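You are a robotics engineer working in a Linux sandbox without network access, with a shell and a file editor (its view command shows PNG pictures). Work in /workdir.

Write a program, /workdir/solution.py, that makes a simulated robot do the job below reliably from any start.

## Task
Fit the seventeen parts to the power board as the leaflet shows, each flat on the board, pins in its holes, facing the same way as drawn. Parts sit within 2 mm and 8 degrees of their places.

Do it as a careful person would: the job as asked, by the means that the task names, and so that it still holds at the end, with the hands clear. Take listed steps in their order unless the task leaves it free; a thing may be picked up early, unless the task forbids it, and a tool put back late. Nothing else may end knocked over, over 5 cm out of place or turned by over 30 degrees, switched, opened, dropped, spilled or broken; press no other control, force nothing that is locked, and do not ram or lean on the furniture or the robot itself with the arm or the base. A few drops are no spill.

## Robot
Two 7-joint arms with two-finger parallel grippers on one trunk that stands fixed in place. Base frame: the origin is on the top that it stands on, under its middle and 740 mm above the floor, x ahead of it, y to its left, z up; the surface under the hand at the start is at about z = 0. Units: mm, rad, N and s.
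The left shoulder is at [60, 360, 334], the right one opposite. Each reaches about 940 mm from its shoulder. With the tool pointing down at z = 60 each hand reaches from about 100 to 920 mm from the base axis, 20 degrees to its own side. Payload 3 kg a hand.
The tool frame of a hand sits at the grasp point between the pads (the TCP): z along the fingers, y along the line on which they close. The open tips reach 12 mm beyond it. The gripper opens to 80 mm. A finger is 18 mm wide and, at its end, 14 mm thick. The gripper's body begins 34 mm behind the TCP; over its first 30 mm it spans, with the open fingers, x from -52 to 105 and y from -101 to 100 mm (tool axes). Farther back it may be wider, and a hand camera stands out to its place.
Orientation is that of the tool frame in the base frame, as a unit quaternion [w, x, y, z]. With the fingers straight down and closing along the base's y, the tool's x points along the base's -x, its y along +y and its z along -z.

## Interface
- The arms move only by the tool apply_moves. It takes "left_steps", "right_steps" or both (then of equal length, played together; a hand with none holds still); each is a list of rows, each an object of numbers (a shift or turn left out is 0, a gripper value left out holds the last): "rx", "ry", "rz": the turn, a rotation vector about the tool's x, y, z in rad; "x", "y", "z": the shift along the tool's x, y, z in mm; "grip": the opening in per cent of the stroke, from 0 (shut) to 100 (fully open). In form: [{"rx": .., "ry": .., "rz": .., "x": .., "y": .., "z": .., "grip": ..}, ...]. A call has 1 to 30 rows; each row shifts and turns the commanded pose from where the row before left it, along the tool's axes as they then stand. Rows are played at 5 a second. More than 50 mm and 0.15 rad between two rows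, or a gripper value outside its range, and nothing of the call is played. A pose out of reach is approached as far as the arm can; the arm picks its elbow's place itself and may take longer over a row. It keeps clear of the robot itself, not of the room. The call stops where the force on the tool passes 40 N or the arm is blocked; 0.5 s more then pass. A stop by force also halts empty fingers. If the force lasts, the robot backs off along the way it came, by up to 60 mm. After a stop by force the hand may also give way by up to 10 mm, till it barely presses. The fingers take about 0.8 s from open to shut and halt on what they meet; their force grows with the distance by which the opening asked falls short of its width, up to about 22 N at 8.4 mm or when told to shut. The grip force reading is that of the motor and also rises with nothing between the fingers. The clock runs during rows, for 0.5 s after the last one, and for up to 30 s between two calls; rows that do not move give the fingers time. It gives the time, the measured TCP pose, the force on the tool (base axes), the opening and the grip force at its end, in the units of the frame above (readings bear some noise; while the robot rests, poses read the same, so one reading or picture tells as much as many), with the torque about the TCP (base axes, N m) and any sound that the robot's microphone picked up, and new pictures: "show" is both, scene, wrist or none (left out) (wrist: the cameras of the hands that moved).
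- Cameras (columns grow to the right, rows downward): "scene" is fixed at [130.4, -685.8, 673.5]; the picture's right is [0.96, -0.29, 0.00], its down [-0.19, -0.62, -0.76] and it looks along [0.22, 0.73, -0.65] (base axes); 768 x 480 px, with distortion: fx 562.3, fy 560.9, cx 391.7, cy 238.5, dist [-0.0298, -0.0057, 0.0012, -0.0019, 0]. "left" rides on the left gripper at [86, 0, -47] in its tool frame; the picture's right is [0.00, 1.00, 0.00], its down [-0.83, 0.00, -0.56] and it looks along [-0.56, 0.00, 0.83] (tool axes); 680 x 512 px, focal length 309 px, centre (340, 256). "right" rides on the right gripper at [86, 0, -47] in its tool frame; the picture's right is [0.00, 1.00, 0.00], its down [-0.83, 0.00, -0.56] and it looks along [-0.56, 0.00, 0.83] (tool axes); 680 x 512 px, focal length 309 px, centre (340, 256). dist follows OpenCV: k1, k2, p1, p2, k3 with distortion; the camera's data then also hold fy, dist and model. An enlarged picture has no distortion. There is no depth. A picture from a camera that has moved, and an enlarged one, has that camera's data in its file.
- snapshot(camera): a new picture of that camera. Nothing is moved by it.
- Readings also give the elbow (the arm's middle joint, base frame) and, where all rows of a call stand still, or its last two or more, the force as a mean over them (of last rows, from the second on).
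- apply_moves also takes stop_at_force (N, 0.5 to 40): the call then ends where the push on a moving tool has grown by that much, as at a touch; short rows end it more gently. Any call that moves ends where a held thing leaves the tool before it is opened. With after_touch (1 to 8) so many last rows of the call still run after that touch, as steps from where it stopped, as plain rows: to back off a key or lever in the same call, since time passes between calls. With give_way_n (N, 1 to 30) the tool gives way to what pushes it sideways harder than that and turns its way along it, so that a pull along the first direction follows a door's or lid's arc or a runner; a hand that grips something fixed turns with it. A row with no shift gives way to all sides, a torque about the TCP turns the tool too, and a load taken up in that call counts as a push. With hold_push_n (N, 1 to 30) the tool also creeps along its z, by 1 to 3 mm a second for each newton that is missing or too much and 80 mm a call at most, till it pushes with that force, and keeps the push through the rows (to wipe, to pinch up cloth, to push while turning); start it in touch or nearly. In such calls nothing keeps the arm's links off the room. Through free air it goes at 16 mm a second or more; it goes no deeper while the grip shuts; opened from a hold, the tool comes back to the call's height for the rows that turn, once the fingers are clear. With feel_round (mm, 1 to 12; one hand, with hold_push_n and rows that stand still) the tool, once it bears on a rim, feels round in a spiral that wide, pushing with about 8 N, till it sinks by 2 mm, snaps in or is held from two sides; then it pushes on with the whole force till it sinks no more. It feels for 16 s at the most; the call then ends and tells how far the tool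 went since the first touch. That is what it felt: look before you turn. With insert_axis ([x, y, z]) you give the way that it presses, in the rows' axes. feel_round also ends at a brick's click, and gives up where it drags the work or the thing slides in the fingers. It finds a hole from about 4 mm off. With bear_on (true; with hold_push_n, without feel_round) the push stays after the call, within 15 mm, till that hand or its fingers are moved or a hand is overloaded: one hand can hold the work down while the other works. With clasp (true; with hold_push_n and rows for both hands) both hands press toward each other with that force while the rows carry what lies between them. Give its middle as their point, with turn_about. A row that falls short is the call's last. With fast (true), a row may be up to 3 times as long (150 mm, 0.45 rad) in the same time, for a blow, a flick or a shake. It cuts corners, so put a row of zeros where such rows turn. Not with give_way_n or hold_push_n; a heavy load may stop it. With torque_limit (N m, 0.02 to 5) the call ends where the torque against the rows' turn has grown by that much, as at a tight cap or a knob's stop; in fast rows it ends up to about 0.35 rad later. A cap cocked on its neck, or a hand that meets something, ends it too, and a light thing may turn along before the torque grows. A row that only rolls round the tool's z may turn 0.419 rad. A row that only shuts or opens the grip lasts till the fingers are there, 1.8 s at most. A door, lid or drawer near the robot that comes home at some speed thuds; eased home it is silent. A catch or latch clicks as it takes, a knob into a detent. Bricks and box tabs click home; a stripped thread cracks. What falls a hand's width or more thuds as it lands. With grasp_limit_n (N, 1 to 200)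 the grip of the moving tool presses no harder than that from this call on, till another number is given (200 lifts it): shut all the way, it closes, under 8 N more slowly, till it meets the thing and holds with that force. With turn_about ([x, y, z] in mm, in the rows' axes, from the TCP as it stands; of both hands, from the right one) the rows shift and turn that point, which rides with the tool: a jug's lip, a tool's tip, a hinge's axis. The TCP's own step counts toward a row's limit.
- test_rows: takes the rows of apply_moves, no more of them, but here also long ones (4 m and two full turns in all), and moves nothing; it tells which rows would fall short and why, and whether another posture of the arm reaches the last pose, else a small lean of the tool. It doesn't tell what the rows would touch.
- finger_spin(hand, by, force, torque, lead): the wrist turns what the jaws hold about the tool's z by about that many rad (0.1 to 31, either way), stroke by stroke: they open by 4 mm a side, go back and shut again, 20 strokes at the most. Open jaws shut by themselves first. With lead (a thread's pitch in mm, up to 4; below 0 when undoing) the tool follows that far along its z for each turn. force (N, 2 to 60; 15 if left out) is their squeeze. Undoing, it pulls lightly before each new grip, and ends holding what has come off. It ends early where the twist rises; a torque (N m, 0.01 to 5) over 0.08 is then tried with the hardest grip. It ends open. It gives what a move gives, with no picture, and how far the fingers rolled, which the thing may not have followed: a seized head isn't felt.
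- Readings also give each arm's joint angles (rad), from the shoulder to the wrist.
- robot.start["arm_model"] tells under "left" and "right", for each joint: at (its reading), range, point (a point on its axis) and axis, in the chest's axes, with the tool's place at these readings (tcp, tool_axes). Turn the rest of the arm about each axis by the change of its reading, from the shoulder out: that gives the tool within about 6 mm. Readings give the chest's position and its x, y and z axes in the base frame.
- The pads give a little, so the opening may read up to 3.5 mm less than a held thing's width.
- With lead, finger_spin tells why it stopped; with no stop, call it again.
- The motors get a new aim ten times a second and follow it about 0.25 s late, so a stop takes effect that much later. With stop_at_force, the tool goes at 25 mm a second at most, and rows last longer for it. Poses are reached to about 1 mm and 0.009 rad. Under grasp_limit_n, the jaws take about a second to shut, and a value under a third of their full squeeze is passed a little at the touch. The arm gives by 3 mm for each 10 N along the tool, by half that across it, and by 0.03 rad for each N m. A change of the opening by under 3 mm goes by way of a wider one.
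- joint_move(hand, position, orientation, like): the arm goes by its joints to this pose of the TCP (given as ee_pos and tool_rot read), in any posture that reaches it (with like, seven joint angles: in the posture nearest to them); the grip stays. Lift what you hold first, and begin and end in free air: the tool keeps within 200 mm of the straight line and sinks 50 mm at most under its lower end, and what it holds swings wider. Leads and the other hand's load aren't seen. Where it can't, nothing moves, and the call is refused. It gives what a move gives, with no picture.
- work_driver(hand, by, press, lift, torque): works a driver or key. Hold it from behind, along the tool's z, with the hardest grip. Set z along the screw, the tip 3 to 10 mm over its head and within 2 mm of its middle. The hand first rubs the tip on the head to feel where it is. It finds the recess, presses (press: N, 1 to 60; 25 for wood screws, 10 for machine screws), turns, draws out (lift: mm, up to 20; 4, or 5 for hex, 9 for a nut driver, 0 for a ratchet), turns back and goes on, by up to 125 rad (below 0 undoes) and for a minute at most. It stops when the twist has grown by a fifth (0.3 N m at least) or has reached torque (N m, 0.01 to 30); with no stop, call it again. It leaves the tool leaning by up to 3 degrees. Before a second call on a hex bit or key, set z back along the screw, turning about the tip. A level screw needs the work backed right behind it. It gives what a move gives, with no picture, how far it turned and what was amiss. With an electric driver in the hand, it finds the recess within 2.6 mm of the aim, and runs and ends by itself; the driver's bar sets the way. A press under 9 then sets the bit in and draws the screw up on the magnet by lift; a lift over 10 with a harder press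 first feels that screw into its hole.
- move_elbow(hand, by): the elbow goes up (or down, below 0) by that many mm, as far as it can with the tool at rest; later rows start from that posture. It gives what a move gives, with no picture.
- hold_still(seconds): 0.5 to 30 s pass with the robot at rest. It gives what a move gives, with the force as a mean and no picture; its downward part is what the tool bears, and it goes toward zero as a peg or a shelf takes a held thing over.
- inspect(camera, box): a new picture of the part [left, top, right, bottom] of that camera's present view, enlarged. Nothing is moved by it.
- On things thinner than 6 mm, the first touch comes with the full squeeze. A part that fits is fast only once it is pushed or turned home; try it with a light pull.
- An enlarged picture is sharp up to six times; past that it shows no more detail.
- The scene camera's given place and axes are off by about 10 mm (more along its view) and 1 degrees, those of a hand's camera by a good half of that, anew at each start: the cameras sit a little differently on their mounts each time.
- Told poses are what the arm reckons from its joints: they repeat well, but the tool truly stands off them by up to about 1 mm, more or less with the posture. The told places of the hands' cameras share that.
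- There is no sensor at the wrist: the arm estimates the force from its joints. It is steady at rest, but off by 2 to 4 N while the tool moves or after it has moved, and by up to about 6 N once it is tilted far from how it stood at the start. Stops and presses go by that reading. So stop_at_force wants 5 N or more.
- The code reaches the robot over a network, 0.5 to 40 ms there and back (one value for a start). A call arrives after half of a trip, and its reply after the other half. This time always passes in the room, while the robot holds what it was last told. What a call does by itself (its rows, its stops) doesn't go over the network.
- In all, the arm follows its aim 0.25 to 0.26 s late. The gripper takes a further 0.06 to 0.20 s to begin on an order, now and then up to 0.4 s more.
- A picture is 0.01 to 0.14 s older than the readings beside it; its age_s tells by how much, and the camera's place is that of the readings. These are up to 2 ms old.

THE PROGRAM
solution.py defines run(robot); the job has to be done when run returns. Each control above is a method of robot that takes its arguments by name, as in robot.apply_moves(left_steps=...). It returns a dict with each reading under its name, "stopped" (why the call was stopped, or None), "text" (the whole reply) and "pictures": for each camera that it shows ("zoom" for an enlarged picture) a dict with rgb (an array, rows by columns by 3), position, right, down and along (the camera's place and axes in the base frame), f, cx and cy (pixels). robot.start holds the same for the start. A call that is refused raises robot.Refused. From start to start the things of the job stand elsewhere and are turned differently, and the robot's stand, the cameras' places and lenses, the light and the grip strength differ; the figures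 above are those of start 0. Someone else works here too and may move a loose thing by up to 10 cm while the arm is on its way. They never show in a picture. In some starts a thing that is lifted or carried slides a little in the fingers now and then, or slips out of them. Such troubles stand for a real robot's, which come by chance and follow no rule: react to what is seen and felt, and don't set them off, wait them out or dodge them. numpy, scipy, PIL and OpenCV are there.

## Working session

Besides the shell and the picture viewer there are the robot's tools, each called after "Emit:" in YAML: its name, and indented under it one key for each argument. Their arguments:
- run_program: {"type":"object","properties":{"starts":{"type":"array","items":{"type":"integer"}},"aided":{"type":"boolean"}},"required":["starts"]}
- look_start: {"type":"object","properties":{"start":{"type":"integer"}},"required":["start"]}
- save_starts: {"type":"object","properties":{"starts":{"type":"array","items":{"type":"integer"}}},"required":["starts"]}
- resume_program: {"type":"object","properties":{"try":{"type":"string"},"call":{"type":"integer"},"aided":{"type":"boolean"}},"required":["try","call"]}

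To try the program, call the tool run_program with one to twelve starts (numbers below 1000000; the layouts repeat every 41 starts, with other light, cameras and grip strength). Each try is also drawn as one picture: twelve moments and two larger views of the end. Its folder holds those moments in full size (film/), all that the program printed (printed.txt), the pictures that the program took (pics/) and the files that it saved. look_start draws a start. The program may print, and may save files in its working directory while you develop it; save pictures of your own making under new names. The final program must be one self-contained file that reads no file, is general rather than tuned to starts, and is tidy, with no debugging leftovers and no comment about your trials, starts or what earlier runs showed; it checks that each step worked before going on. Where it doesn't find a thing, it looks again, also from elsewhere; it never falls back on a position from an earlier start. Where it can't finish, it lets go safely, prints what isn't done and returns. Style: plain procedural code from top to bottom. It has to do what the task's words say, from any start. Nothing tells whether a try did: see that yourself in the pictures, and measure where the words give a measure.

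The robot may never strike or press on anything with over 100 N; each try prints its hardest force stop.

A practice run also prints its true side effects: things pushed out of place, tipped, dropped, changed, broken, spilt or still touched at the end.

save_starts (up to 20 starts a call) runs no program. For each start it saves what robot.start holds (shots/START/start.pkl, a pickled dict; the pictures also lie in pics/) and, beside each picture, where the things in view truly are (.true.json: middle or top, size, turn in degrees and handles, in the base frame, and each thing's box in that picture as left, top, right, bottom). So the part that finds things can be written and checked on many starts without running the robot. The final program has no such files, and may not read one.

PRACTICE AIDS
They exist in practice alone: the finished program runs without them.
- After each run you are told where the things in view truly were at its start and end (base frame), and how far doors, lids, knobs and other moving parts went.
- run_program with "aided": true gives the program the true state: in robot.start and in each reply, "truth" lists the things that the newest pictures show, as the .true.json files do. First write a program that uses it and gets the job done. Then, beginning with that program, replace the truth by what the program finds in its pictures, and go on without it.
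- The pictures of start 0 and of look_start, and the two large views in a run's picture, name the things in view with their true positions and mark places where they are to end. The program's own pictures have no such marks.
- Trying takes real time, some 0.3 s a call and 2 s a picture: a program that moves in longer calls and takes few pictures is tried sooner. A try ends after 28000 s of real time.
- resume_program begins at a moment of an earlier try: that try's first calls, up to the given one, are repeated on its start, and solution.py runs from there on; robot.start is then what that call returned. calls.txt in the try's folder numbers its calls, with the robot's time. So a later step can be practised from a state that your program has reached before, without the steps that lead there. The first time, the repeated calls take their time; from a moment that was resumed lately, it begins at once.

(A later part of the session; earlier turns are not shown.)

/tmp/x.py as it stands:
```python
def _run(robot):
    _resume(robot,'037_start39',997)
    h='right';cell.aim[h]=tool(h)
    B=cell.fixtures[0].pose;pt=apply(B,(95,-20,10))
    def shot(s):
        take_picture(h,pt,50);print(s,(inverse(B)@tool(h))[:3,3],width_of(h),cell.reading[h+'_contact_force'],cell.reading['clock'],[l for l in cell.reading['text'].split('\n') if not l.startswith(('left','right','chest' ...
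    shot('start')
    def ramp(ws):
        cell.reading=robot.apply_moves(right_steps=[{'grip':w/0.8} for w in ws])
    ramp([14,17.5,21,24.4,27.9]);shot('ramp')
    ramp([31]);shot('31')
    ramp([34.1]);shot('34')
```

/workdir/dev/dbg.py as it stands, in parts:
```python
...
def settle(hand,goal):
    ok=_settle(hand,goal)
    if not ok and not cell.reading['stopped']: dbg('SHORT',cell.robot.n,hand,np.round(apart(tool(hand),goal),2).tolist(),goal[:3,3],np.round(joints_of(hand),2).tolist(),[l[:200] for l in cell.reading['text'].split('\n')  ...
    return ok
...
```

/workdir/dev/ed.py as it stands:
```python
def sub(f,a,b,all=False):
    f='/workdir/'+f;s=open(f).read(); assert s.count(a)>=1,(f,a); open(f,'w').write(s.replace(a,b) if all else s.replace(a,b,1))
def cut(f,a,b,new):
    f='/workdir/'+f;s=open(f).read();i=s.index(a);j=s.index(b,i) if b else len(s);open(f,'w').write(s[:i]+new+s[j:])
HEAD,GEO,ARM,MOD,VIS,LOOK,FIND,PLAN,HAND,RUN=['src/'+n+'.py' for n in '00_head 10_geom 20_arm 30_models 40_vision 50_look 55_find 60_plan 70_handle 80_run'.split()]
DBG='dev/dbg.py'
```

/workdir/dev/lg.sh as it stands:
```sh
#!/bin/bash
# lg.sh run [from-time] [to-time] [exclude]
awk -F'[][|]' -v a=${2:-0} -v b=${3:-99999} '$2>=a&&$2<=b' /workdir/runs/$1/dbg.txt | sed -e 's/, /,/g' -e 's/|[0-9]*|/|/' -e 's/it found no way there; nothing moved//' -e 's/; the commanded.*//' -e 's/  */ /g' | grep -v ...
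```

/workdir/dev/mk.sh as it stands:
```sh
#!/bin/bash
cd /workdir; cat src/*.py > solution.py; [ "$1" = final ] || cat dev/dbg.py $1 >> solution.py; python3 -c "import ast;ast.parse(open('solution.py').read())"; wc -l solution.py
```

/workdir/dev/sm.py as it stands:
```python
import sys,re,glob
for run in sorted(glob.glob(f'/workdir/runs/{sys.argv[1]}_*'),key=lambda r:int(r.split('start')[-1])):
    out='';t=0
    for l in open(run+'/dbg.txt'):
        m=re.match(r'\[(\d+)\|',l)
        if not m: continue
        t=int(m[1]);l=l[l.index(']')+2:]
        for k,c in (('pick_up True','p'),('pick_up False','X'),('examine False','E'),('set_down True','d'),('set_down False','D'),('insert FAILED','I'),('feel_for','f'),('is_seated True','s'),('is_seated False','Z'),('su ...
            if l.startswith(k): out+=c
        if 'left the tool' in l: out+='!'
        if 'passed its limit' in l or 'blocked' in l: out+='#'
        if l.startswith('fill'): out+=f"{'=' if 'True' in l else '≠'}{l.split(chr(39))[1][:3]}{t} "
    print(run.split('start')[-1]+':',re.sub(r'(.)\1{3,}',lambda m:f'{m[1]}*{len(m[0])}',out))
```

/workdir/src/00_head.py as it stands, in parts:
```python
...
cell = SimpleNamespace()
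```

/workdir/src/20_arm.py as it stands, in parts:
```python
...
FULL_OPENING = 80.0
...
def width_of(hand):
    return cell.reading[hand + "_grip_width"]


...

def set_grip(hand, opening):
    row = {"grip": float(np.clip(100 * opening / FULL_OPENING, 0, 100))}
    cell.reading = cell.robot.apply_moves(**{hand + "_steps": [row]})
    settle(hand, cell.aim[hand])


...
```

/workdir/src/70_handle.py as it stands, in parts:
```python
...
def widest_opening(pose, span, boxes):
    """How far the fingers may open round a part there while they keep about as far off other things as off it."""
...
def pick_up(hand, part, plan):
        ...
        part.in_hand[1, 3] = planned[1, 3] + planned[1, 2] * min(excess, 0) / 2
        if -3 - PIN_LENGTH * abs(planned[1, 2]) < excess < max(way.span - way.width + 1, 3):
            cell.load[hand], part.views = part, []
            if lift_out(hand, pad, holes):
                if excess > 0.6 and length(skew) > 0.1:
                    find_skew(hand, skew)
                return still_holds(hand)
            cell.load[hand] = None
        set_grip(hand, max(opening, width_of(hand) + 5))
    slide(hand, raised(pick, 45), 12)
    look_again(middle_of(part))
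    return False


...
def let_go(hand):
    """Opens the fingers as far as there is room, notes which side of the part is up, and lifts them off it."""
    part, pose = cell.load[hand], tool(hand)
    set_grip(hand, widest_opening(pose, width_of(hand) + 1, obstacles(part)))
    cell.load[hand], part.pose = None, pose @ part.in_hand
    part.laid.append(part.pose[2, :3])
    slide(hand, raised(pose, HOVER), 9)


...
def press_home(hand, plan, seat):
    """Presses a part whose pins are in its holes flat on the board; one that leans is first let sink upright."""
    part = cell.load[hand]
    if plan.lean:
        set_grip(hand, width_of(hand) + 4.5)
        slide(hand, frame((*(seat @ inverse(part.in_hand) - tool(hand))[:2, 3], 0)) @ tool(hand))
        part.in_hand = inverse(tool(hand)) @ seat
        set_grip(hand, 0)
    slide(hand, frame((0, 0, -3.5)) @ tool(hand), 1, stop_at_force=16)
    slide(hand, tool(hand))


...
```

View /tmp/m.png

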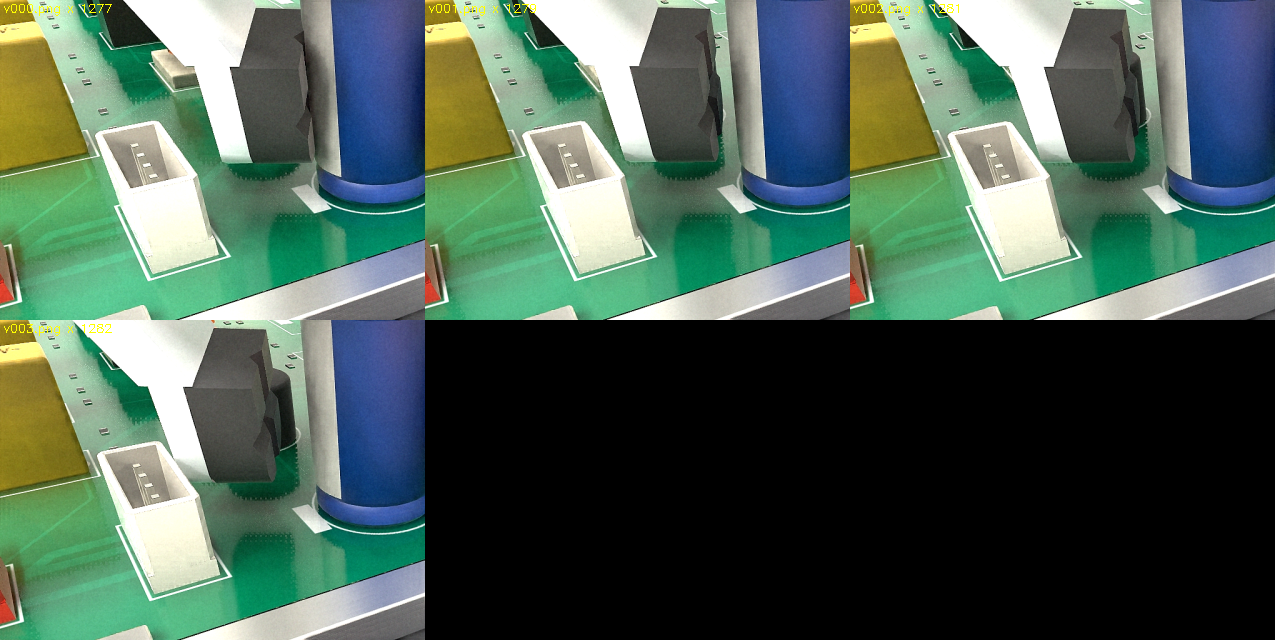

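```bash
cd /workdir && python3 - <<'E'
exec(open('/workdir/dev/ed.py').read())
sub(ARM,'''def set_grip(hand, opening):
    row = {"grip": float(np.clip(100 * opening / FULL_OPENING, 0, 100))}
    cell.reading = cell.robot.apply_moves(**{hand + "_steps": [row]})
    settle(hand, cell.aim[hand])
''','''def set_grip(hand, *openings):
    rows = [{"grip": float(np.clip(100 * opening / FULL_OPENING, 0, 100))} for opening in openings]
    cell.reading = cell.robot.apply_moves(**{hand + "_steps": rows})
    settle(hand, cell.aim[hand])


def ease_open(hand, opening):
    """Opens squeezing fingers in small steps, so that they do not spring out against what stands beside them."""
    set_grip(hand, *np.arange(opening, max(width_of(hand) - 8, 0), -3.5)[::-1])
''')
sub(HAND,"set_grip(hand, max(opening, width_of(hand) + 5))","ease_open(hand, max(opening, width_of(hand) + 5))")
sub(HAND,"set_grip(hand, widest_opening(pose,","ease_open(hand, widest_opening(pose,")
sub(HAND,"set_grip(hand, width_of(hand) + 4.5)","ease_open(hand, width_of(hand) + 4.5)")
E
grep -n "set_grip\|ease_open" src/*.py; awk 'length>120' src/*.py; cat src/80_run.py; : > /tmp/x.py; dev/mk.sh /tmp/x.py; rm -rf /tmp/src_bak10; cp -r src /tmp/src_bak10
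```

```text
src/20_arm.py:207:def set_grip(hand, *openings):
src/20_arm.py:213:def ease_open(hand, opening):
src/20_arm.py:215:    set_grip(hand, *np.arange(opening, max(width_of(hand) - 8, 0), -3.5)[::-1])
src/70_handle.py:68:    set_grip(hand, opening)
src/70_handle.py:83:        set_grip(hand, 0)
src/70_handle.py:94:        ease_open(hand, max(opening, width_of(hand) + 5))
src/70_handle.py:105:    set_grip(hand, 0)
src/70_handle.py:151:    ease_open(hand, widest_opening(pose, width_of(hand) + 1, obstacles(part)))
src/70_handle.py:232:        ease_open(hand, width_of(hand) + 4.5)
src/70_handle.py:235:        set_grip(hand, 0)
src/70_handle.py:287:        set_grip(hand, 0)
# ---------------------------------------------------------------- the job

def fill(place):
    """Works on the parts of the place's kind until one of them sits there; tells whether that happened."""
    surveys, cell.tried = 0, []
    for _ in range(12):
        if place not in open_places():
            break
        loose = [part for part in cell.parts if not part.place]
        own = sorted((part for part in loose if part.kind == place[0]),
                     key=lambda part: moves_left(part.pose[2, 2]) + 0.3 * tries_at(part) - part.pose[2, 3] / 50)
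        if not own:
            surveys += 1
            if surveys > 2:
                break
            survey()
        elif not any(move_part(part, place) for part in own):
            near = sorted(loose, key=lambda part: length(middle_of(part) - middle_of(own[0])))[1:4]
            if not any(move_part(part, None) for part in near if length(middle_of(part) - middle_of(own[0])) < 100):
                drag(own[0])
    return place not in open_places()


def clear_arm_feet():
    """Takes the parts beside the arms' feet to the foam, since a filled board may bar the way to them."""
    for part in list(cell.parts):
        if any(part is known for known in cell.parts) and length(np.abs(middle_of(part)[:2]) - (60, 360)) < 145:
            move_part(part, None)


def check_board(side):
    """Looks at that half of the board from three sides, and closely at any part that doesn't seem to sit right."""
    point, pictures = apply(cell.fixtures[0].pose, (58 * side, 0, 12)), []
    hand = hands_for(point)[0]
    for _ in range(3):
        picture = look(hand, point, 170, 230, fresh_view(point, pictures, 58 * DEGREE, 45 * DEGREE))
        pictures += [picture] * (picture is not None)
    for part in [part for part in cell.parts if part.place and part.place[1] * side > 0]:
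        views = [prepare(picture, all_but(part), middle_of(part), 40, lenient=True) for picture in pictures]
        if not views or not is_seated(part.kind, seat_of(hand, part.place), views):
            part.checked = False
            examine(hand, part)


def complete(places, sides):
    """Fills those of the places that are open, until a look at these sides of the board shows them all filled."""
    for _ in range(3):
        for place in places:
            fill(place)
        for side in sides:
            check_board(side)
        if not set(places) & set(open_places()):
            break


def run(robot):
    """Finds the board and the parts, then fits and checks the parts step by step."""
    vars(cell).update(robot=robot, reading=robot.start, random=np.random.default_rng(0), tints={}, boards={}, parts=[],
                      refuted=[], tried=[], load=dict.fromkeys(HANDS), barred={hand: [] for hand in HANDS})
    cell.models = {kind: build_model(kind) for kind in SOLIDS}
    cell.aim = {hand: tool(hand) for hand in HANDS}
    try:
        if any(set_up(y) for y in (-150, -450, 0)):
            survey()
            for step in STEPS[:-1]:
                clear_arm_feet()
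                complete(PLACES[:PLACES.index(step[-1]) + 1], [np.sign(step[0][1])])
            complete(PLACES, [-1, 1])
        else:
            print("The board's holes were not found.")
    except robot.Refused as refusal:
        print(f"Gave up, since a call was refused: {refusal}")
    for hand in HANDS:
        if cell.load[hand]:
            abandon(hand)
        park(hand)
    left = [f"{kind} at ({x}, {y})" for kind, x, y in open_places()]
    print("Not fitted: " + ", ".join(left) if left else "All seventeen parts are fitted.")
2347 solution.py
```

Emit:
run_program:
  starts: [443,442,444,449,455,441,446,448,450]

```text
start 443: the program ran to its end; ended at 3000 s after 1901 calls; force stops 0; side effects: none; picture: runs/043_start443/film.png
truly, at the start (base frame, mm): heat sink middle [280.0, 333.0, 7.0], turned 147.0 degrees; heat sink middle [211.0, -28.0, 7.0], turned 80.0 degrees; transformer middle [418.0, -108.0, 18.0], turned -51.0 degrees; striped relay middle [321.0, 139.0, 25.0], turned -74.0 degrees; striped relay middle [452.0, 187.0, 11.0], turned -131.0 degrees; striped relay middle [203.0, 47.0, 11.0], turned -101.0 degrees; terminal block middle [365.0, 325.0, 7.0], turned 71.0 degrees; terminal block middle [209.0, 213.0, 7.0], turned 169.0 degrees; terminal block middle [167.0, 93.0, 7.0], turned -38.0 degrees; can capacitor middle [210.0, -109.0, 11.0], turned -90.0 degrees; can capacitor middle [172.0, -334.0, 11.0], turned 170.0 degrees; ring choke middle [267.0, -258.0, 7.0], turned -86.0 degrees; film capacitor middle [208.0, -190.0, 6.0], turned -119.0 degrees; film capacitor middle [158.0, -198.0, 6.0], turned -1.0 degrees; round buzzer middle [261.0, -345.0, 8.0], turned -81.0 degrees; wide white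 socket middle [355.0, -316.0, 23.0], turned -73.0 degrees
truly, at the end (base frame, mm): heat sink middle [280.0, 333.0, 7.0], turned 147.0 degrees; heat sink middle [211.0, -28.0, 7.0], turned 80.0 degrees; transformer middle [361.0, -102.0, 37.0], turned -90.0 degrees; striped relay middle [312.0, -64.0, 30.0], turned -90.0 degrees; striped relay middle [312.0, -26.0, 30.0], turned -90.0 degrees; striped relay middle [312.0, 12.0, 30.0], turned -90.0 degrees; terminal block middle [263.0, -26.0, 30.0], turned -91.0 degrees; terminal block middle [263.0, 12.0, 30.0], turned -91.0 degrees; terminal block middle [263.0, -64.0, 30.0], turned -90.0 degrees; can capacitor middle [324.0, -177.0, 38.0], turned -90.0 degrees; can capacitor middle [165.0, -344.0, 11.0], turned 166.0 degrees; ring choke middle [312.0, -102.0, 35.0], turned -90.0 degrees; film capacitor middle [267.0, -134.0, 32.0], turned -91.0 degrees; film capacitor middle [267.0, -102.0, 32.0], turned 90.0 degrees; round buzzer middle [315.0, -138.0, 28.0], turned -92.0 degrees; wide white socket middle [286.0, -175.0, 28.0], turned -90.0 degrees
limit
3000 682 411

start 442: the program ran to its end; ended at 1484 s after 1175 calls; force stops 0; side effects: none; picture: runs/043_start442/film.png
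truly, at the start (base frame, mm): heat sink middle [417.0, 90.0, 7.0], turned 179.0 degrees; heat sink middle [254.0, 191.0, 15.0], turned 152.0 degrees; transformer middle [459.0, 265.0, 18.0], turned -27.0 degrees; striped relay middle [387.0, 399.0, 8.0], turned 163.0 degrees; striped relay middle [422.0, 143.0, 11.0], turned -137.0 degrees; striped relay middle [226.0, 246.0, 8.0], turned 101.0 degrees; terminal block middle [160.0, 66.0, 7.0], turned 67.0 degrees; terminal block middle [255.0, 388.0, 12.0], turned -173.0 degrees; terminal block middle [165.0, 202.0, 7.0], turned 64.0 degrees; can capacitor middle [423.0, -75.0, 11.0], turned -90.0 degrees; can capacitor middle [191.0, -184.0, 11.0], turned -172.0 degrees; ring choke middle [324.0, -379.0, 15.0], turned 92.0 degrees; film capacitor middle [249.0, -376.0, 6.0], turned 43.0 degrees; film capacitor middle [197.0, -72.0, 6.0], turned 87.0 degrees; round buzzer middle [413.0, -272.0, 8.0], turned 32.0 degrees; wide white socket middle [194.0, -149.0, 5.0], turned -175.0 degrees
truly, at the end (base frame, mm): heat sink middle [363.0, 108.0, 41.0], turned -89.0 degrees; heat sink middle [363.0, 54.0, 41.0], turned -90.0 degrees; transformer middle [361.0, -2.0, 37.0], turned -90.0 degrees; striped relay middle [312.0, 36.0, 30.0], turned -90.0 degrees; striped relay middle [312.0, 112.0, 30.0], turned -90.0 degrees; striped relay middle [312.0, 74.0, 30.0], turned -90.0 degrees; terminal block middle [263.0, 36.0, 30.0], turned -90.0 degrees; terminal block middle [263.0, 112.0, 30.0], turned -90.0 degrees; terminal block middle [263.0, 74.0, 30.0], turned -90.0 degrees; can capacitor middle [324.0, -77.0, 38.0], turned -91.0 degrees; can capacitor middle [364.0, -55.0, 38.0], turned -89.0 degrees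; ring choke middle [312.0, -2.0, 35.0], turned 90.0 degrees; film capacitor middle [267.0, -34.0, 32.0], turned 90.0 degrees; film capacitor middle [267.0, -2.0, 32.0], turned 89.0 degrees; round buzzer middle [315.0, -38.0, 28.0], turned -88.0 degrees; wide white socket middle [286.0, -75.0, 28.0], turned 90.0 degrees
All seventeen parts are fitted.
1484 203 264

start 444: the program ran to its end; ended at 1630 s after 1307 calls; force stops 0; side effects: none; picture: runs/043_start444/film.png
truly, at the start (base frame, mm): heat sink middle [435.0, 289.0, 17.0], turned -123.0 degrees; heat sink middle [314.0, 376.0, 17.0], turned 22.0 degrees; transformer middle [432.0, 31.0, 13.0], turned -105.0 degrees; striped relay middle [371.0, 182.0, 8.0], turned 82.0 degrees; striped relay middle [415.0, 127.0, 8.0], turned -152.0 degrees; striped relay middle [256.0, 381.0, 11.0], turned 71.0 degrees; terminal block middle [356.0, 404.0, 7.0], turned 58.0 degrees; terminal block middle [202.0, 317.0, 7.0], turned -13.0 degrees; terminal block middle [197.0, 208.0, 7.0], turned -62.0 degrees; can capacitor middle [173.0, -187.0, 11.0], turned 163.0 degrees; can capacitor middle [428.0, -320.0, 11.0], turned 134.0 degrees; ring choke middle [410.0, -172.0, 7.0], turned 68.0 degrees; film capacitor middle [457.0, -231.0, 6.0], turned -109.0 degrees; film capacitor middle [389.0, -336.0, 6.0], turned -149.0 degrees; round buzzer middle [186.0, -153.0, 8.0], turned 0.0 degrees; wide white socket middle [210.0, -100.0, 9.0], turned 71.0 degrees
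truly, at the end (base frame, mm): heat sink middle [363.0, 108.0, 41.0], turned -89.0 degrees; heat sink middle [363.0, 54.0, 41.0], turned -90.0 degrees; transformer middle [361.0, -2.0, 37.0], turned -90.0 degrees; striped relay middle [312.0, 74.0, 30.0], turned -89.0 degrees; striped relay middle [312.0, 36.0, 30.0], turned -90.0 degrees; striped relay middle [312.0, 112.0, 30.0], turned -90.0 degrees; terminal block middle [263.0, 112.0, 30.0], turned -90.0 degrees; terminal block middle [263.0, 74.0, 30.0], turned -90.0 degrees; terminal block middle [263.0, 36.0, 30.0], turned -91.0 degrees; can capacitor middle [324.0, -77.0, 38.0], turned -91.0 degrees; can capacitor middle [364.0, -55.0, 38.0], turned -89.0 degrees; ring choke middle [312.0, -2.0, 35.0], turned -90.0 degrees; film capacitor middle [267.0, -2.0, 32.0], turned 89.0 degrees; film capacitor middle [267.0, -34.0, 32.0], turned 90.0 degrees; round buzzer middle [315.0, -38.0, 28.0], turned -93.0 degrees; wide white socket middle [286.0, -75.0, 28.0], turned -90.0 degrees
All seventeen parts are fitted.
1630 192 293

start 449: the program ran to its end; ended at 1563 s after 1256 calls; force stops 0; side effects: none; picture: runs/043_start449/film.png
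truly, at the start (base frame, mm): heat sink middle [196.0, -3.0, 7.0], turned -93.0 degrees; heat sink middle [385.0, 81.0, 25.0], turned 145.0 degrees; transformer middle [218.0, 95.0, 20.0], turned -147.0 degrees; striped relay middle [412.0, 307.0, 11.0], turned -136.0 degrees; striped relay middle [218.0, 172.0, 8.0], turned -11.0 degrees; striped relay middle [416.0, 262.0, 15.0], turned -89.0 degrees; terminal block middle [449.0, 214.0, 7.0], turned -1.0 degrees; terminal block middle [266.0, 83.0, 12.0], turned 174.0 degrees; terminal block middle [175.0, 239.0, 7.0], turned -153.0 degrees; can capacitor middle [426.0, -268.0, 11.0], turned -91.0 degrees; can capacitor middle [410.0, -183.0, 17.0], turned 15.0 degrees; ring choke middle [392.0, -437.0, 15.0], turned 3.0 degrees; film capacitor middle [474.0, -359.0, 6.0], turned 142.0 degrees; film capacitor middle [410.0, -82.0, 6.0], turned 66.0 degrees; round buzzer middle [314.0, -442.0, 8.0], turned 68.0 degrees; wide white socket middle [280.0, -463.0, 9.0], turned 43.0 degrees
truly, at the end (base frame, mm): heat sink middle [363.0, 8.0, 41.0], turned -90.0 degrees; heat sink middle [363.0, -46.0, 41.0], turned -90.0 degrees; transformer middle [361.0, -102.0, 37.0], turned -90.0 degrees; striped relay middle [312.0, 12.0, 30.0], turned -90.0 degrees; striped relay middle [312.0, -64.0, 30.0], turned -91.0 degrees; striped relay middle [312.0, -26.0, 30.0], turned -90.0 degrees; terminal block middle [263.0, -64.0, 30.0], turned -89.0 degrees; terminal block middle [263.0, 12.0, 30.0], turned -90.0 degrees; terminal block middle [263.0, -26.0, 30.0], turned -90.0 degrees; can capacitor middle [364.0, -155.0, 38.0], turned -90.0 degrees; can capacitor middle [324.0, -177.0, 38.0], turned -93.0 degrees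; ring choke middle [312.0, -102.0, 35.0], turned 90.0 degrees; film capacitor middle [267.0, -134.0, 32.0], turned -90.0 degrees; film capacitor middle [267.0, -102.0, 32.0], turned -90.0 degrees; round buzzer middle [315.0, -138.0, 28.0], turned 87.0 degrees; wide white socket middle [286.0, -175.0, 28.0], turned -90.0 degrees
All seventeen parts are fitted.
1563 238 279

start 455: the program ran to its end; ended at 1736 s after 1290 calls; force stops 0; side effects: none; picture: runs/043_start455/film.png
truly, at the start (base frame, mm): heat sink middle [98.0, 132.0, 7.0], turned 145.0 degrees; heat sink middle [282.0, 71.0, 21.0], turned -17.0 degrees; striped relay middle [316.0, -7.0, 11.0], turned -71.0 degrees; striped relay middle [327.0, 108.0, 11.0], turned 165.0 degrees; terminal block middle [358.0, 184.0, 7.0], turned -72.0 degrees; terminal block middle [305.0, 158.0, 9.0], turned 75.0 degrees; terminal block middle [128.0, 84.0, 7.0], turned 162.0 degrees; can capacitor middle [106.0, -173.0, 11.0], turned -89.0 degrees; can capacitor middle [335.0, -268.0, 11.0], turned 57.0 degrees; ring choke middle [217.0, -445.0, 15.0], turned -37.0 degrees; film capacitor middle [330.0, -430.0, 6.0], turned -161.0 degrees; film capacitor middle [321.0, -70.0, 6.0], turned 167.0 degrees; round buzzer middle [327.0, -136.0, 8.0], turned 21.0 degrees; wide white socket middle [93.0, -225.0, 9.0], turned -76.0 degrees; small red socket middle [180.0, -237.0, 9.0], turned -37.0 degrees; leaflet middle [482.0, -53.0, 133.0], turned -87.0 degrees
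truly, at the end (base frame, mm): heat sink middle [263.0, -46.0, 41.0], turned -90.0 degrees; heat sink middle [263.0, 8.0, 41.0], turned -89.0 degrees; transformer middle [261.0, -102.0, 37.0], turned -90.0 degrees; striped relay middle [212.0, -64.0, 30.0], turned -89.0 degrees; striped relay middle [212.0, -26.0, 30.0], turned -90.0 degrees; striped relay middle [212.0, 12.0, 30.0], turned -90.0 degrees; terminal block middle [163.0, -26.0, 30.0], turned -89.0 degrees; terminal block middle [163.0, 12.0, 30.0], turned -90.0 degrees; terminal block middle [163.0, -64.0, 30.0], turned -90.0 degrees; can capacitor middle [264.0, -155.0, 38.0], turned -93.0 degrees; can capacitor middle [224.0, -177.0, 38.0], turned -91.0 degrees; ring choke middle [212.0, -102.0, 35.0], turned 90.0 degrees; film capacitor middle [167.0, -102.0, 32.0], turned -90.0 degrees; film capacitor middle [167.0, -134.0, 32.0], turned 90.0 degrees; round buzzer middle [215.0, -138.0, 28.0], turned -89.0 degrees; wide white socket middle [186.0, -175.0, 28.0], turned -90.0 degrees
All seventeen parts are fitted.
1736 221 274

start 441: the program ran to its end; ended at 1524 s after 1237 calls; force stops 0; side effects: none; picture: runs/043_start441/film.png
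truly, at the start (base frame, mm): heat sink middle [262.0, 353.0, 7.0], turned -163.0 degrees; heat sink middle [201.0, 136.0, 7.0], turned 140.0 degrees; transformer middle [207.0, 273.0, 18.0], turned 176.0 degrees; striped relay middle [420.0, 143.0, 11.0], turned 52.0 degrees; striped relay middle [165.0, 247.0, 11.0], turned 174.0 degrees; striped relay middle [415.0, -42.0, 11.0], turned -153.0 degrees; terminal block middle [195.0, -43.0, 7.0], turned 72.0 degrees; terminal block middle [396.0, 297.0, 7.0], turned 163.0 degrees; terminal block middle [216.0, 10.0, 7.0], turned -87.0 degrees; can capacitor middle [247.0, -243.0, 11.0], turned 106.0 degrees; can capacitor middle [392.0, -438.0, 11.0], turned -94.0 degrees; ring choke middle [447.0, -413.0, 11.0], turned -11.0 degrees; film capacitor middle [213.0, -216.0, 6.0], turned 57.0 degrees; film capacitor middle [474.0, -362.0, 6.0], turned -11.0 degrees; round buzzer middle [186.0, -381.0, 8.0], turned 178.0 degrees; wide white socket middle [437.0, -314.0, 9.0], turned 36.0 degrees
truly, at the end (base frame, mm): heat sink middle [363.0, -46.0, 41.0], turned -90.0 degrees; heat sink middle [363.0, 8.0, 41.0], turned -89.0 degrees; transformer middle [361.0, -102.0, 37.0], turned -90.0 degrees; striped relay middle [312.0, 12.0, 30.0], turned -90.0 degrees; striped relay middle [312.0, -26.0, 30.0], turned -90.0 degrees; striped relay middle [312.0, -64.0, 30.0], turned -90.0 degrees; terminal block middle [263.0, 12.0, 30.0], turned -90.0 degrees; terminal block middle [263.0, -64.0, 30.0], turned -89.0 degrees; terminal block middle [263.0, -26.0, 30.0], turned -90.0 degrees; can capacitor middle [364.0, -155.0, 38.0], turned -90.0 degrees; can capacitor middle [324.0, -177.0, 38.0], turned -93.0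 degrees; ring choke middle [312.0, -102.0, 35.0], turned -90.0 degrees; film capacitor middle [267.0, -134.0, 32.0], turned 90.0 degrees; film capacitor middle [267.0, -102.0, 32.0], turned 90.0 degrees; round buzzer middle [315.0, -138.0, 28.0], turned -93.0 degrees; wide white socket middle [286.0, -175.0, 28.0], turned 90.0 degrees
All seventeen parts are fitted.
1524 162 274

start 446: the program ran to its end; ended at 1546 s after 1223 calls; force stops 0; side effects: none; picture: runs/043_start446/film.png
truly, at the start (base frame, mm): heat sink middle [222.0, 202.0, 16.0], turned 2.0 degrees; heat sink middle [232.0, 251.0, 20.0], turned -90.0 degrees; transformer middle [196.0, 155.0, 18.0], turned 103.0 degrees; striped relay middle [433.0, 253.0, 11.0], turned 160.0 degrees; striped relay middle [322.0, 79.0, 11.0], turned -150.0 degrees; striped relay middle [174.0, 49.0, 11.0], turned 135.0 degrees; terminal block middle [208.0, 306.0, 7.0], turned 44.0 degrees; terminal block middle [297.0, 322.0, 7.0], turned 102.0 degrees; terminal block middle [379.0, 78.0, 7.0], turned -83.0 degrees; can capacitor middle [449.0, -19.0, 11.0], turned 21.0 degrees; can capacitor middle [196.0, -371.0, 11.0], turned -41.0 degrees; ring choke middle [427.0, -380.0, 11.0], turned 28.0 degrees; film capacitor middle [294.0, -229.0, 13.0], turned -104.0 degrees; film capacitor middle [206.0, -92.0, 6.0], turned -20.0 degrees; round buzzer middle [355.0, -476.0, 8.0], turned 131.0 degrees; wide white socket middle [416.0, -410.0, 9.0], turned -160.0 degrees
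truly, at the end (base frame, mm): heat sink middle [363.0, -46.0, 41.0], turned -90.0 degrees; heat sink middle [363.0, 8.0, 41.0], turned -90.0 degrees; transformer middle [361.0, -102.0, 37.0], turned -90.0 degrees; striped relay middle [312.0, 12.0, 30.0], turned -90.0 degrees; striped relay middle [312.0, -26.0, 30.0], turned -90.0 degrees; striped relay middle [312.0, -64.0, 30.0], turned -90.0 degrees; terminal block middle [263.0, -26.0, 30.0], turned -90.0 degrees; terminal block middle [263.0, -64.0, 30.0], turned -90.0 degrees; terminal block middle [263.0, 12.0, 30.0], turned -90.0 degrees; can capacitor middle [364.0, -155.0, 38.0], turned -91.0 degrees; can capacitor middle [324.0, -177.0, 38.0], turned -88.0 degrees; ring choke middle [312.0, -102.0, 35.0], turned 90.0 degrees; film capacitor middle [267.0, -102.0, 32.0], turned 90.0 degrees; film capacitor middle [267.0, -134.0, 32.0], turned -90.0 degrees; round buzzer middle [315.0, -138.0, 28.0], turned -88.0 degrees; wide white socket middle [286.0, -175.0, 28.0], turned -90.0 degrees
All seventeen parts are fitted.
1546 205 274

start 448: the program ran to its end; ended at 1794 s after 1380 calls; force stops 0; side effects: none; picture: runs/043_start448/film.png
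truly, at the start (base frame, mm): heat sink middle [232.0, -127.0, 22.0], turned 17.0 degrees; heat sink middle [161.0, -152.0, 7.0], turned -105.0 degrees; transformer middle [171.0, -46.0, 18.0], turned -43.0 degrees; striped relay middle [426.0, 11.0, 11.0], turned 114.0 degrees; striped relay middle [363.0, 114.0, 11.0], turned 151.0 degrees; striped relay middle [291.0, 111.0, 11.0], turned 66.0 degrees; terminal block middle [349.0, -135.0, 24.0], turned -179.0 degrees; terminal block middle [218.0, -290.0, 7.0], turned -170.0 degrees; terminal block middle [390.0, 111.0, 7.0], turned 88.0 degrees; ring choke middle [264.0, -444.0, 7.0], turned -172.0 degrees; film capacitor middle [324.0, -441.0, 6.0], turned -13.0 degrees; film capacitor middle [460.0, -512.0, 6.0], turned 80.0 degrees; round buzzer middle [201.0, -396.0, 8.0], turned 37.0 degrees; wide white socket middle [409.0, -358.0, 5.0], turned -92.0 degrees; small red socket middle [407.0, -485.0, 5.0], turned 125.0 degrees; leaflet middle [586.0, -230.0, 133.0], turned -82.0 degrees
truly, at the end (base frame, mm): heat sink middle [363.0, -192.0, 41.0], turned -89.0 degrees; heat sink middle [363.0, -246.0, 41.0], turned -90.0 degrees; transformer middle [361.0, -302.0, 37.0], turned -90.0 degrees; striped relay middle [312.0, -226.0, 30.0], turned -90.0 degrees; striped relay middle [312.0, -188.0, 30.0], turned -90.0 degrees; striped relay middle [312.0, -264.0, 30.0], turned -90.0 degrees; terminal block middle [263.0, -188.0, 30.0], turned -90.0 degrees; terminal block middle [263.0, -226.0, 30.0], turned -90.0 degrees; terminal block middle [263.0, -264.0, 30.0], turned -90.0 degrees; can capacitor middle [364.0, -355.0, 38.0], turned -92.0 degrees; can capacitor middle [324.0, -377.0, 38.0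], turned -90.0 degrees; ring choke middle [312.0, -302.0, 35.0], turned 90.0 degrees; film capacitor middle [267.0, -302.0, 32.0], turned -90.0 degrees; film capacitor middle [267.0, -334.0, 32.0], turned 90.0 degrees; round buzzer middle [315.0, -338.0, 28.0], turned 92.0 degrees; wide white socket middle [286.0, -375.0, 28.0], turned -90.0 degrees
All seventeen parts are fitted.
1794 249 313

start 450: the program ran to its end; ended at 1648 s after 1333 calls; force stops 0; side effects: none; picture: runs/043_start450/film.png
truly, at the start (base frame, mm): heat sink middle [415.0, 295.0, 7.0], turned -42.0 degrees; heat sink middle [290.0, 76.0, 15.0], turned 0.0 degrees; transformer middle [454.0, 237.0, 18.0], turned -108.0 degrees; striped relay middle [193.0, 182.0, 11.0], turned 48.0 degrees; striped relay middle [196.0, 261.0, 11.0], turned -176.0 degrees; striped relay middle [418.0, -42.0, 11.0], turned 59.0 degrees; terminal block middle [236.0, 295.0, 7.0], turned -144.0 degrees; terminal block middle [352.0, 295.0, 7.0], turned 3.0 degrees; terminal block middle [186.0, -139.0, 7.0], turned 84.0 degrees; can capacitor middle [197.0, -72.0, 11.0], turned -152.0 degrees; can capacitor middle [411.0, -172.0, 11.0], turned -56.0 degrees; ring choke middle [400.0, -368.0, 15.0], turned 47.0 degrees; film capacitor middle [408.0, -125.0, 13.0], turned 115.0 degrees; film capacitor middle [180.0, -251.0, 6.0], turned 101.0 degrees; round buzzer middle [195.0, -414.0, 8.0], turned 178.0 degrees; wide white socket middle [291.0, -231.0, 5.0], turned 169.0 degrees
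truly, at the end (base frame, mm): heat sink middle [363.0, 8.0, 41.0], turned -89.0 degrees; heat sink middle [363.0, -46.0, 41.0], turned -90.0 degrees; transformer middle [361.0, -102.0, 37.0], turned -90.0 degrees; striped relay middle [312.0, -64.0, 30.0], turned -90.0 degrees; striped relay middle [312.0, -26.0, 30.0], turned -90.0 degrees; striped relay middle [312.0, 12.0, 30.0], turned -89.0 degrees; terminal block middle [263.0, -26.0, 30.0], turned -90.0 degrees; terminal block middle [263.0, -64.0, 30.0], turned -89.0 degrees; terminal block middle [263.0, 12.0, 30.0], turned -90.0 degrees; can capacitor middle [324.0, -177.0, 38.0], turned -91.0 degrees; can capacitor middle [364.0, -155.0, 38.0], turned -92.0 degrees; ring choke middle [312.0, -102.0, 35.0], turned 90.0 degrees; film capacitor middle [267.0, -102.0, 32.0], turned 90.0 degrees; film capacitor middle [267.0, -134.0, 32.0], turned -90.0 degrees; round buzzer middle [315.0, -138.0, 28.0], turned 90.0 degrees; wide white socket middle [286.0, -175.0, 28.0], turned -90.0 degrees
All seventeen parts are fitted.
1648 227 302
```

```bash
cd /workdir; python3 dev/sm.py 043
```

```text
441: VpRRRdps=buz251 pdps=whi337 pdps=red418 ssspdpZ=ter509 pfs=ter572 pdpsps=ter685 sssps=rel732 ps=rel773 ps=rel807 s*6pZ=cho867 pdps=fil954 pRRdps=fil1058 s*6pRs=tra1110 pdpRs=can1196 pRRdps=can1292 s*9psps=hea1374 pd!Xps=hea1498 s*17
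442: VEps=buz232 pdps=whi320 ps=red373 ssspRfsps=ter483 pdpsps=ter589 pdpsps=ter710 sssps=rel751 pdps=rel836 ps=rel888 s*6ps=cho938 pdps=fil1026 pdps=fil1113 s*6ps=tra1162 pdps=can1253 ps=can1306 s*9pdps=hea1413 ps=hea1460 s*17
443: VXpfhs=buz291 ps=whi339 pdp!Ips=red458 sssNpdps=ter578 pdps=ter650 psps=ter716 sssN!Xps=rel820 !XXps=rel940 ps=rel974 s*6NpdpfZps=cho1142 pdps=fil1229 pRdps=fil1308 s*6Nps=tra1371 pdpfhZps=can1542 NRRhRhRRhNRRhRhRRhNNRRNNNRRhRhNRRN*4RRh≠can1991 s*8NhhNNRRN*4RRhhN*5RR≠can2358 s*8NNRRhRhRRhNRRhNRNRNRRhRhRRhNRNRRNRRhhNNRh*6RX≠can2884 s*8NRRhhNR
444: Vps=buz204 pdXpdps=whi351 ps=red402 ssspdpsps=ter523 pdps=ter615 pdpfspRs=ter752 sssps=rel801 pdps=rel882 pdps=rel958 s*6pdpdpZ=cho1092 pdps=fil1180 pfs=fil1230 s*6pdps=tra1314 ps=can1378 pfIdps=can1498 s*9ps=hea1554 pRRs=hea1603 s*17
446: VpRdps=buz250 pdps=whi344 pdps=red438 ssspdpsps=ter578 ps=ter627 pdpsps=ter760 sssps=rel809 ps=rel845 ps=rel887 s*6pdpZ=cho978 ps=fil1018 pdpfs=fil1104 s*6ps=tra1172 ps=can1238 pdps=can1325 s*9pdps=hea1429 pdps=hea1516 s*17
448: VpRRfs=buz216 pdpsps=whi347 pdps=red429 sssps=ter499 pdpspZ=ter619 pdpsps=ter747 sssps=rel792 ps=rel840 ps=rel881 s*6pdps=cho979 pdpwfs=fil1088 psps=fil1167 sZs*4psps=fil1292 s*6p!Ipdps=tra1415 pfZps=can1520 pdps=can1602 s*9ps=hea1682 pdps=hea1770 s*17
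449: Vps=buz206 pdps=whi290 pdpRs=red382 sssps=ter444 pdps=ter523 pdpfsps=ter650 sssps=rel698 p!Ips=rel789 pdps=rel881 s*6ps=cho928 pdpfs=fil1018 pdps=fil1116 s*6ps=tra1166 ps=can1211 pdpsps=can1322 s*9Epdps=hea1440 pdps=hea1534 s*17
450: Vpdpfs=buz263 pdpZpdpsps=whi461 NpdpdpIIspRs=red651 ssspdps=ter749 pdpsps=ter874 pdpsps=ter986 sssps=rel1028 ps=rel1065 pfs=rel1109 s*6ps=cho1160 ps=fil1192 pdpRfs=fil1282 s*6ps=tra1328 ps=can1376 pdpfs=can1479 s*9psps=hea1576 ps=hea1620 s*17
455: Vpdps=buz283 pffIffIdps=whi445 pdpRs=red552 ssspdps=ter656 pdpsps=ter771 pdpdpZ=ter924 sssps=rel983 ps=rel1036 ps=rel1068 s*6ps=cho1127 ps=fil1177 pdps=fil1250 s*6ps=tra1307 pdps=can1411 pRdpfs=can1524 s*9pfs=hea1589 pdps=hea1688 s*17
```

```bash
cd /workdir && dev/lg.sh 043_start443 1540 2000 'is_seated|measure' 260 | head -70; grep -n "move.*can ca" runs/043_start443/dbg.txt | head -12
```

```text
[1542|281] fill ==== True ('can capacitor',97,9)
[1542|281] -- move 1170 can ca[164,-345,11]t90y159
[1562|283] examine True l can ca[164,-345,11]t89y157 q0.74 l53 moved [0.0,3.0] 
[1562|283] move_part NO PLAN
[1562|283] plan_drag right [ 172.8 -332.9 36.1] [-8. -2.1 -5.6] [27.5 47.6 0. ]
[1576|283] REFUSED 1185 joint_move right [-0.66,-0.6,-0.03,2.1,-0.01,1.64,-0.68] [-0.07,0.14,0.29,2.92,-0.06,1.06,0.04] [173.0,-333.0,72.0]
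[1577|283] REFUSED 1187 joint_move right [-0.35,-0.23,0.12,2.51,-0.04,1.35,-0.31] [-0.07,0.14,0.29,2.92,-0.06,1.06,0.04] [173.0,-333.0,72.0]
[1580|283] SHORT 1188 right [5.08,0.01] [ 172.8 -332.9 72.1] [-0.13,0.13,0.34,2.92,-0.08,1.08,0.04] []
[1580|283] REFUSED 1189 joint_move right [-0.13,0.13,0.34,2.92,-0.08,1.08,0.04] [-0.07,0.14,0.29,2.92,-0.06,1.06,0.04] [173.0,-333.0,72.0]
[1581|283] SHORT 1190 right [5.02,0.01] [ 172.8 -332.9 72.1] [-0.13,0.12,0.34,2.92,-0.08,1.07,0.04] []
[1581|283] plan_drag left [ 172.7 -330.7 36.1] [-8. -2.1 -5.6] [27.5 47.6 0. ]
[1589|283] REFUSED 1195 joint_move left [0.26,0.42,0.48,1.81,0.01,1.18,0.31] [0.5,1.3,0.98,1.47,0.0,0.91,1.32] [173.0,-331.0,72.0]
[1591|283] REFUSED 1197 joint_move left [0.4,0.85,0.71,1.64,0.02,1.05,0.8] [0.5,1.3,0.98,1.47,0.0,0.91,1.32] [173.0,-331.0,72.0]
[1599|283] SHORT 1201 left [7.8,0.01] [ 172.7 -330.7 31.1] [0.66,1.21,0.75,1.43,0.31,0.92,1.11] []
[1599|283] touch_down [2. 1.9 7.3] F[-4.0,5.4,2.0] 
[1611|285] look_again [ 177. -321. 11.] 17 new ['can ca[164,-344,11]t89y156']
[1611|285] drag True
[1611|285] -- move 1209 can ca[164,-344,11]t89y156
[1624|287] examine True l can ca[164,-345,11]t90y158 q0.79 l54 moved [0.0,1.0] 
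[1624|287] move_part NO PLAN
[1624|287] plan_drag right [ 175.1 -329.7 35.9] [-7.2 -4.1 -5.6] [27.5 47.6 0. ]
[1636|287] REFUSED 1220 joint_move right [-0.66,-0.6,-0.02,2.1,-0.01,1.64,-0.68] [-0.03,0.15,0.39,2.92,-0.19,1.07,0.05] [175.0,-330.0,72.0]
[1638|287] REFUSED 1222 joint_move right [-0.34,-0.22,0.18,2.51,-0.11,1.36,-0.31] [-0.03,0.15,0.39,2.92,-0.19,1.07,0.05] [175.0,-330.0,72.0]
[1641|287] SHORT 1223 right [4.15,0.01] [ 175.1 -329.7 71.9] [-0.08,0.13,0.44,2.92,-0.2,1.08,0.04] []
[1641|287] REFUSED 1224 joint_move right [-0.08,0.13,0.44,2.92,-0.2,1.08,0.04] [-0.03,0.15,0.39,2.92,-0.19,1.07,0.05] [175.0,-330.0,72.0]
[1642|287] SHORT 1225 right [4.55,0.01] [ 175.1 -329.7 71.9] [-0.08,0.13,0.44,2.92,-0.2,1.08,0.04] []
[1642|287] plan_drag left [ 175.1 -329.7 35.9] [-7.2 -4.1 -5.6] [27.5 47.6 0. ]
[1650|287] REFUSED 1230 joint_move left [0.22,0.41,0.49,1.93,0.01,1.0,0.38] [0.4,1.29,1.03,1.69,0.0,0.57,1.45] [175.0,-330.0,72.0]
[1652|287] REFUSED 1232 joint_move left [0.33,0.84,0.74,1.81,0.03,0.79,0.9] [0.4,1.29,1.03,1.69,0.0,0.57,1.45] [175.0,-330.0,72.0]
[1657|287] SHORT 1235 left [4.32,0.01] [ 175.1 -329.7 47.9] [0.54,1.16,0.85,1.66,0.37,0.59,1.18] []
[1664|289] look_again [ 178. -321. 11.] 17 new ['can ca[164,-345,11]t89y149']
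[1664|289] drag True
[1664|289] -- move 1242 can ca[164,-345,11]t89y149
[1679|291] examine True l can ca[164,-345,11]t89y155 q0.81 l54 moved [0.0,6.0] 
[1679|291] move_part NO PLAN
[1679|291] drag False
[1679|291] -- move 1248 can ca[164,-345,11]t89y155
[1696|293] examine True l can ca[164,-345,11]t89y156 q0.82 l58 moved [0.0,1.0] 
[1696|293] move_part NO PLAN
[1696|293] plan_drag right [ 173.5 -331.3 36. ] [-8. -2.1 -5.6] [27.5 47.6 0. ]
[1709|293] REFUSED 1259 joint_move right [-0.66,-0.6,-0.03,2.1,-0.01,1.64,-0.69] [-0.09,0.14,0.32,2.92,-0.06,1.07,0.05] [174.0,-331.0,72.0]
[1710|293] REFUSED 1261 joint_move right [-0.37,-0.23,0.14,2.51,-0.04,1.35,-0.32] [-0.09,0.14,0.32,2.92,-0.06,1.07,0.05] [174.0,-331.0,72.0]
[1720|293] touch_down [ 2. -1.7 4.7] F[-0.6,-1.8,-1.4] stop
[1737|295] look_again [ 177. -321. 11.] 17 new ['can ca[164,-345,11]t89y154']
[1737|295] drag True
[1737|295] -- move 1275 can ca[164,-345,11]t89y154
[1750|297] examine True l can ca[163,-345,11]t89y154 q0.82 l55 moved [1.0,2.0] 
[1750|297] move_part NO PLAN
[1750|297] drag False
[1750|297] -- move 1281 can ca[163,-345,11]t89y154
[1767|299] examine True l can ca[163,-345,11]t89y154 q0.82 l55 moved [0.0,0.0] 
[1767|299] move_part NO PLAN
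[1767|299] drag False
[1767|299] -- move 1287 can ca[163,-345,11]t89y154
[1785|301] examine True l can ca[164,-345,11]t89y157 q0.82 l58 moved [0.0,2.0] 
[1785|301] move_part NO PLAN
[1785|301] plan_drag right [ 174.7 -329.2 35.7] [-7.2 -4.1 -5.6] [27.5 47.6 0. ]
[1795|301] REFUSED 1297 joint_move right [-0.66,-0.6,-0.02,2.1,-0.02,1.64,-0.68] [-0.04,0.15,0.4,2.92,-0.19,1.07,0.05] [175.0,-329.0,72.0]
[1796|301] REFUSED 1299 joint_move right [-0.34,-0.22,0.18,2.51,-0.11,1.36,-0.31] [-0.04,0.15,0.4,2.92,-0.19,1.07,0.05] [175.0,-329.0,72.0]
[1800|301] SHORT 1300 right [5.26,0.01] [ 174.7 -329.2 71.7] [-0.08,0.13,0.43,2.92,-0.2,1.08,0.04] []
[1800|301] REFUSED 1301 joint_move right [-0.08,0.13,0.43,2.92,-0.2,1.08,0.04] [-0.04,0.15,0.4,2.92,-0.19,1.07,0.05] [175.0,-329.0,72.0]
[1800|301] SHORT 1302 right [5.36,0.01] [ 174.7 -329.2 71.7] [-0.08,0.13,0.43,2.92,-0.2,1.08,0.04] []
[1800|301] plan_drag left [ 175.2 -330.4 35.7] [-8. -2.1 -5.6] [27.5 47.6 0. ]
[1816|301] touch_down [0.1 0.3 4.8] F[-3.0,4.8,3.6] stop
[1828|303] look_again [ 177. -321. 11.] 17 new ['can ca[164,-345,11]t89y155']
[1828|303] drag True
[1828|303] -- move 1318 can ca[164,-345,11]t89y155
[1840|305] examine True l can ca[164,-345,11]t89y157 q0.80 l47 moved [0.0,5.0] 
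[1840|305] move_part NO PLAN
[1840|305] plan_drag right [ 173.4 -331.2 35.9] [-8. -2.1 -5.6] [27.5 47.6 0. ]
4:[146|50|33] -- move 116 can ca[172, -336, 11]t89y-7
72:[468|84|86] -- move 333 can ca[164, -345, 11]t89y155
137:[725|109|132] -- move 546 can ca[164, -345, 11]t89y156
210:[982|145|190] -- move 762 can ca[164, -345, 11]t90y158
290:[1318|177|244] -- move 1016 can ca[164, -345, 11]t89y154
305:[1371|189|254] -- move 1052 can ca[207, -108, 11]t92y-86
312:[1406|193|258] -- move 1081 can ca[397, 147, 29]t90y-92
328:[1505|207|273] -- move 1140 can ca[326, -178, 43]t25y-64
340:[1542|213|281] -- move 1170 can ca[164, -345, 11]t90y159
356:[1611|227|285] -- move 1209 can ca[164, -344, 11]t89y156
371:[1664|241|289] -- move 1242 can ca[164, -345, 11]t89y149
375:[1679|253|291] -- move 1248 can ca[164, -345, 11]t89y155
```

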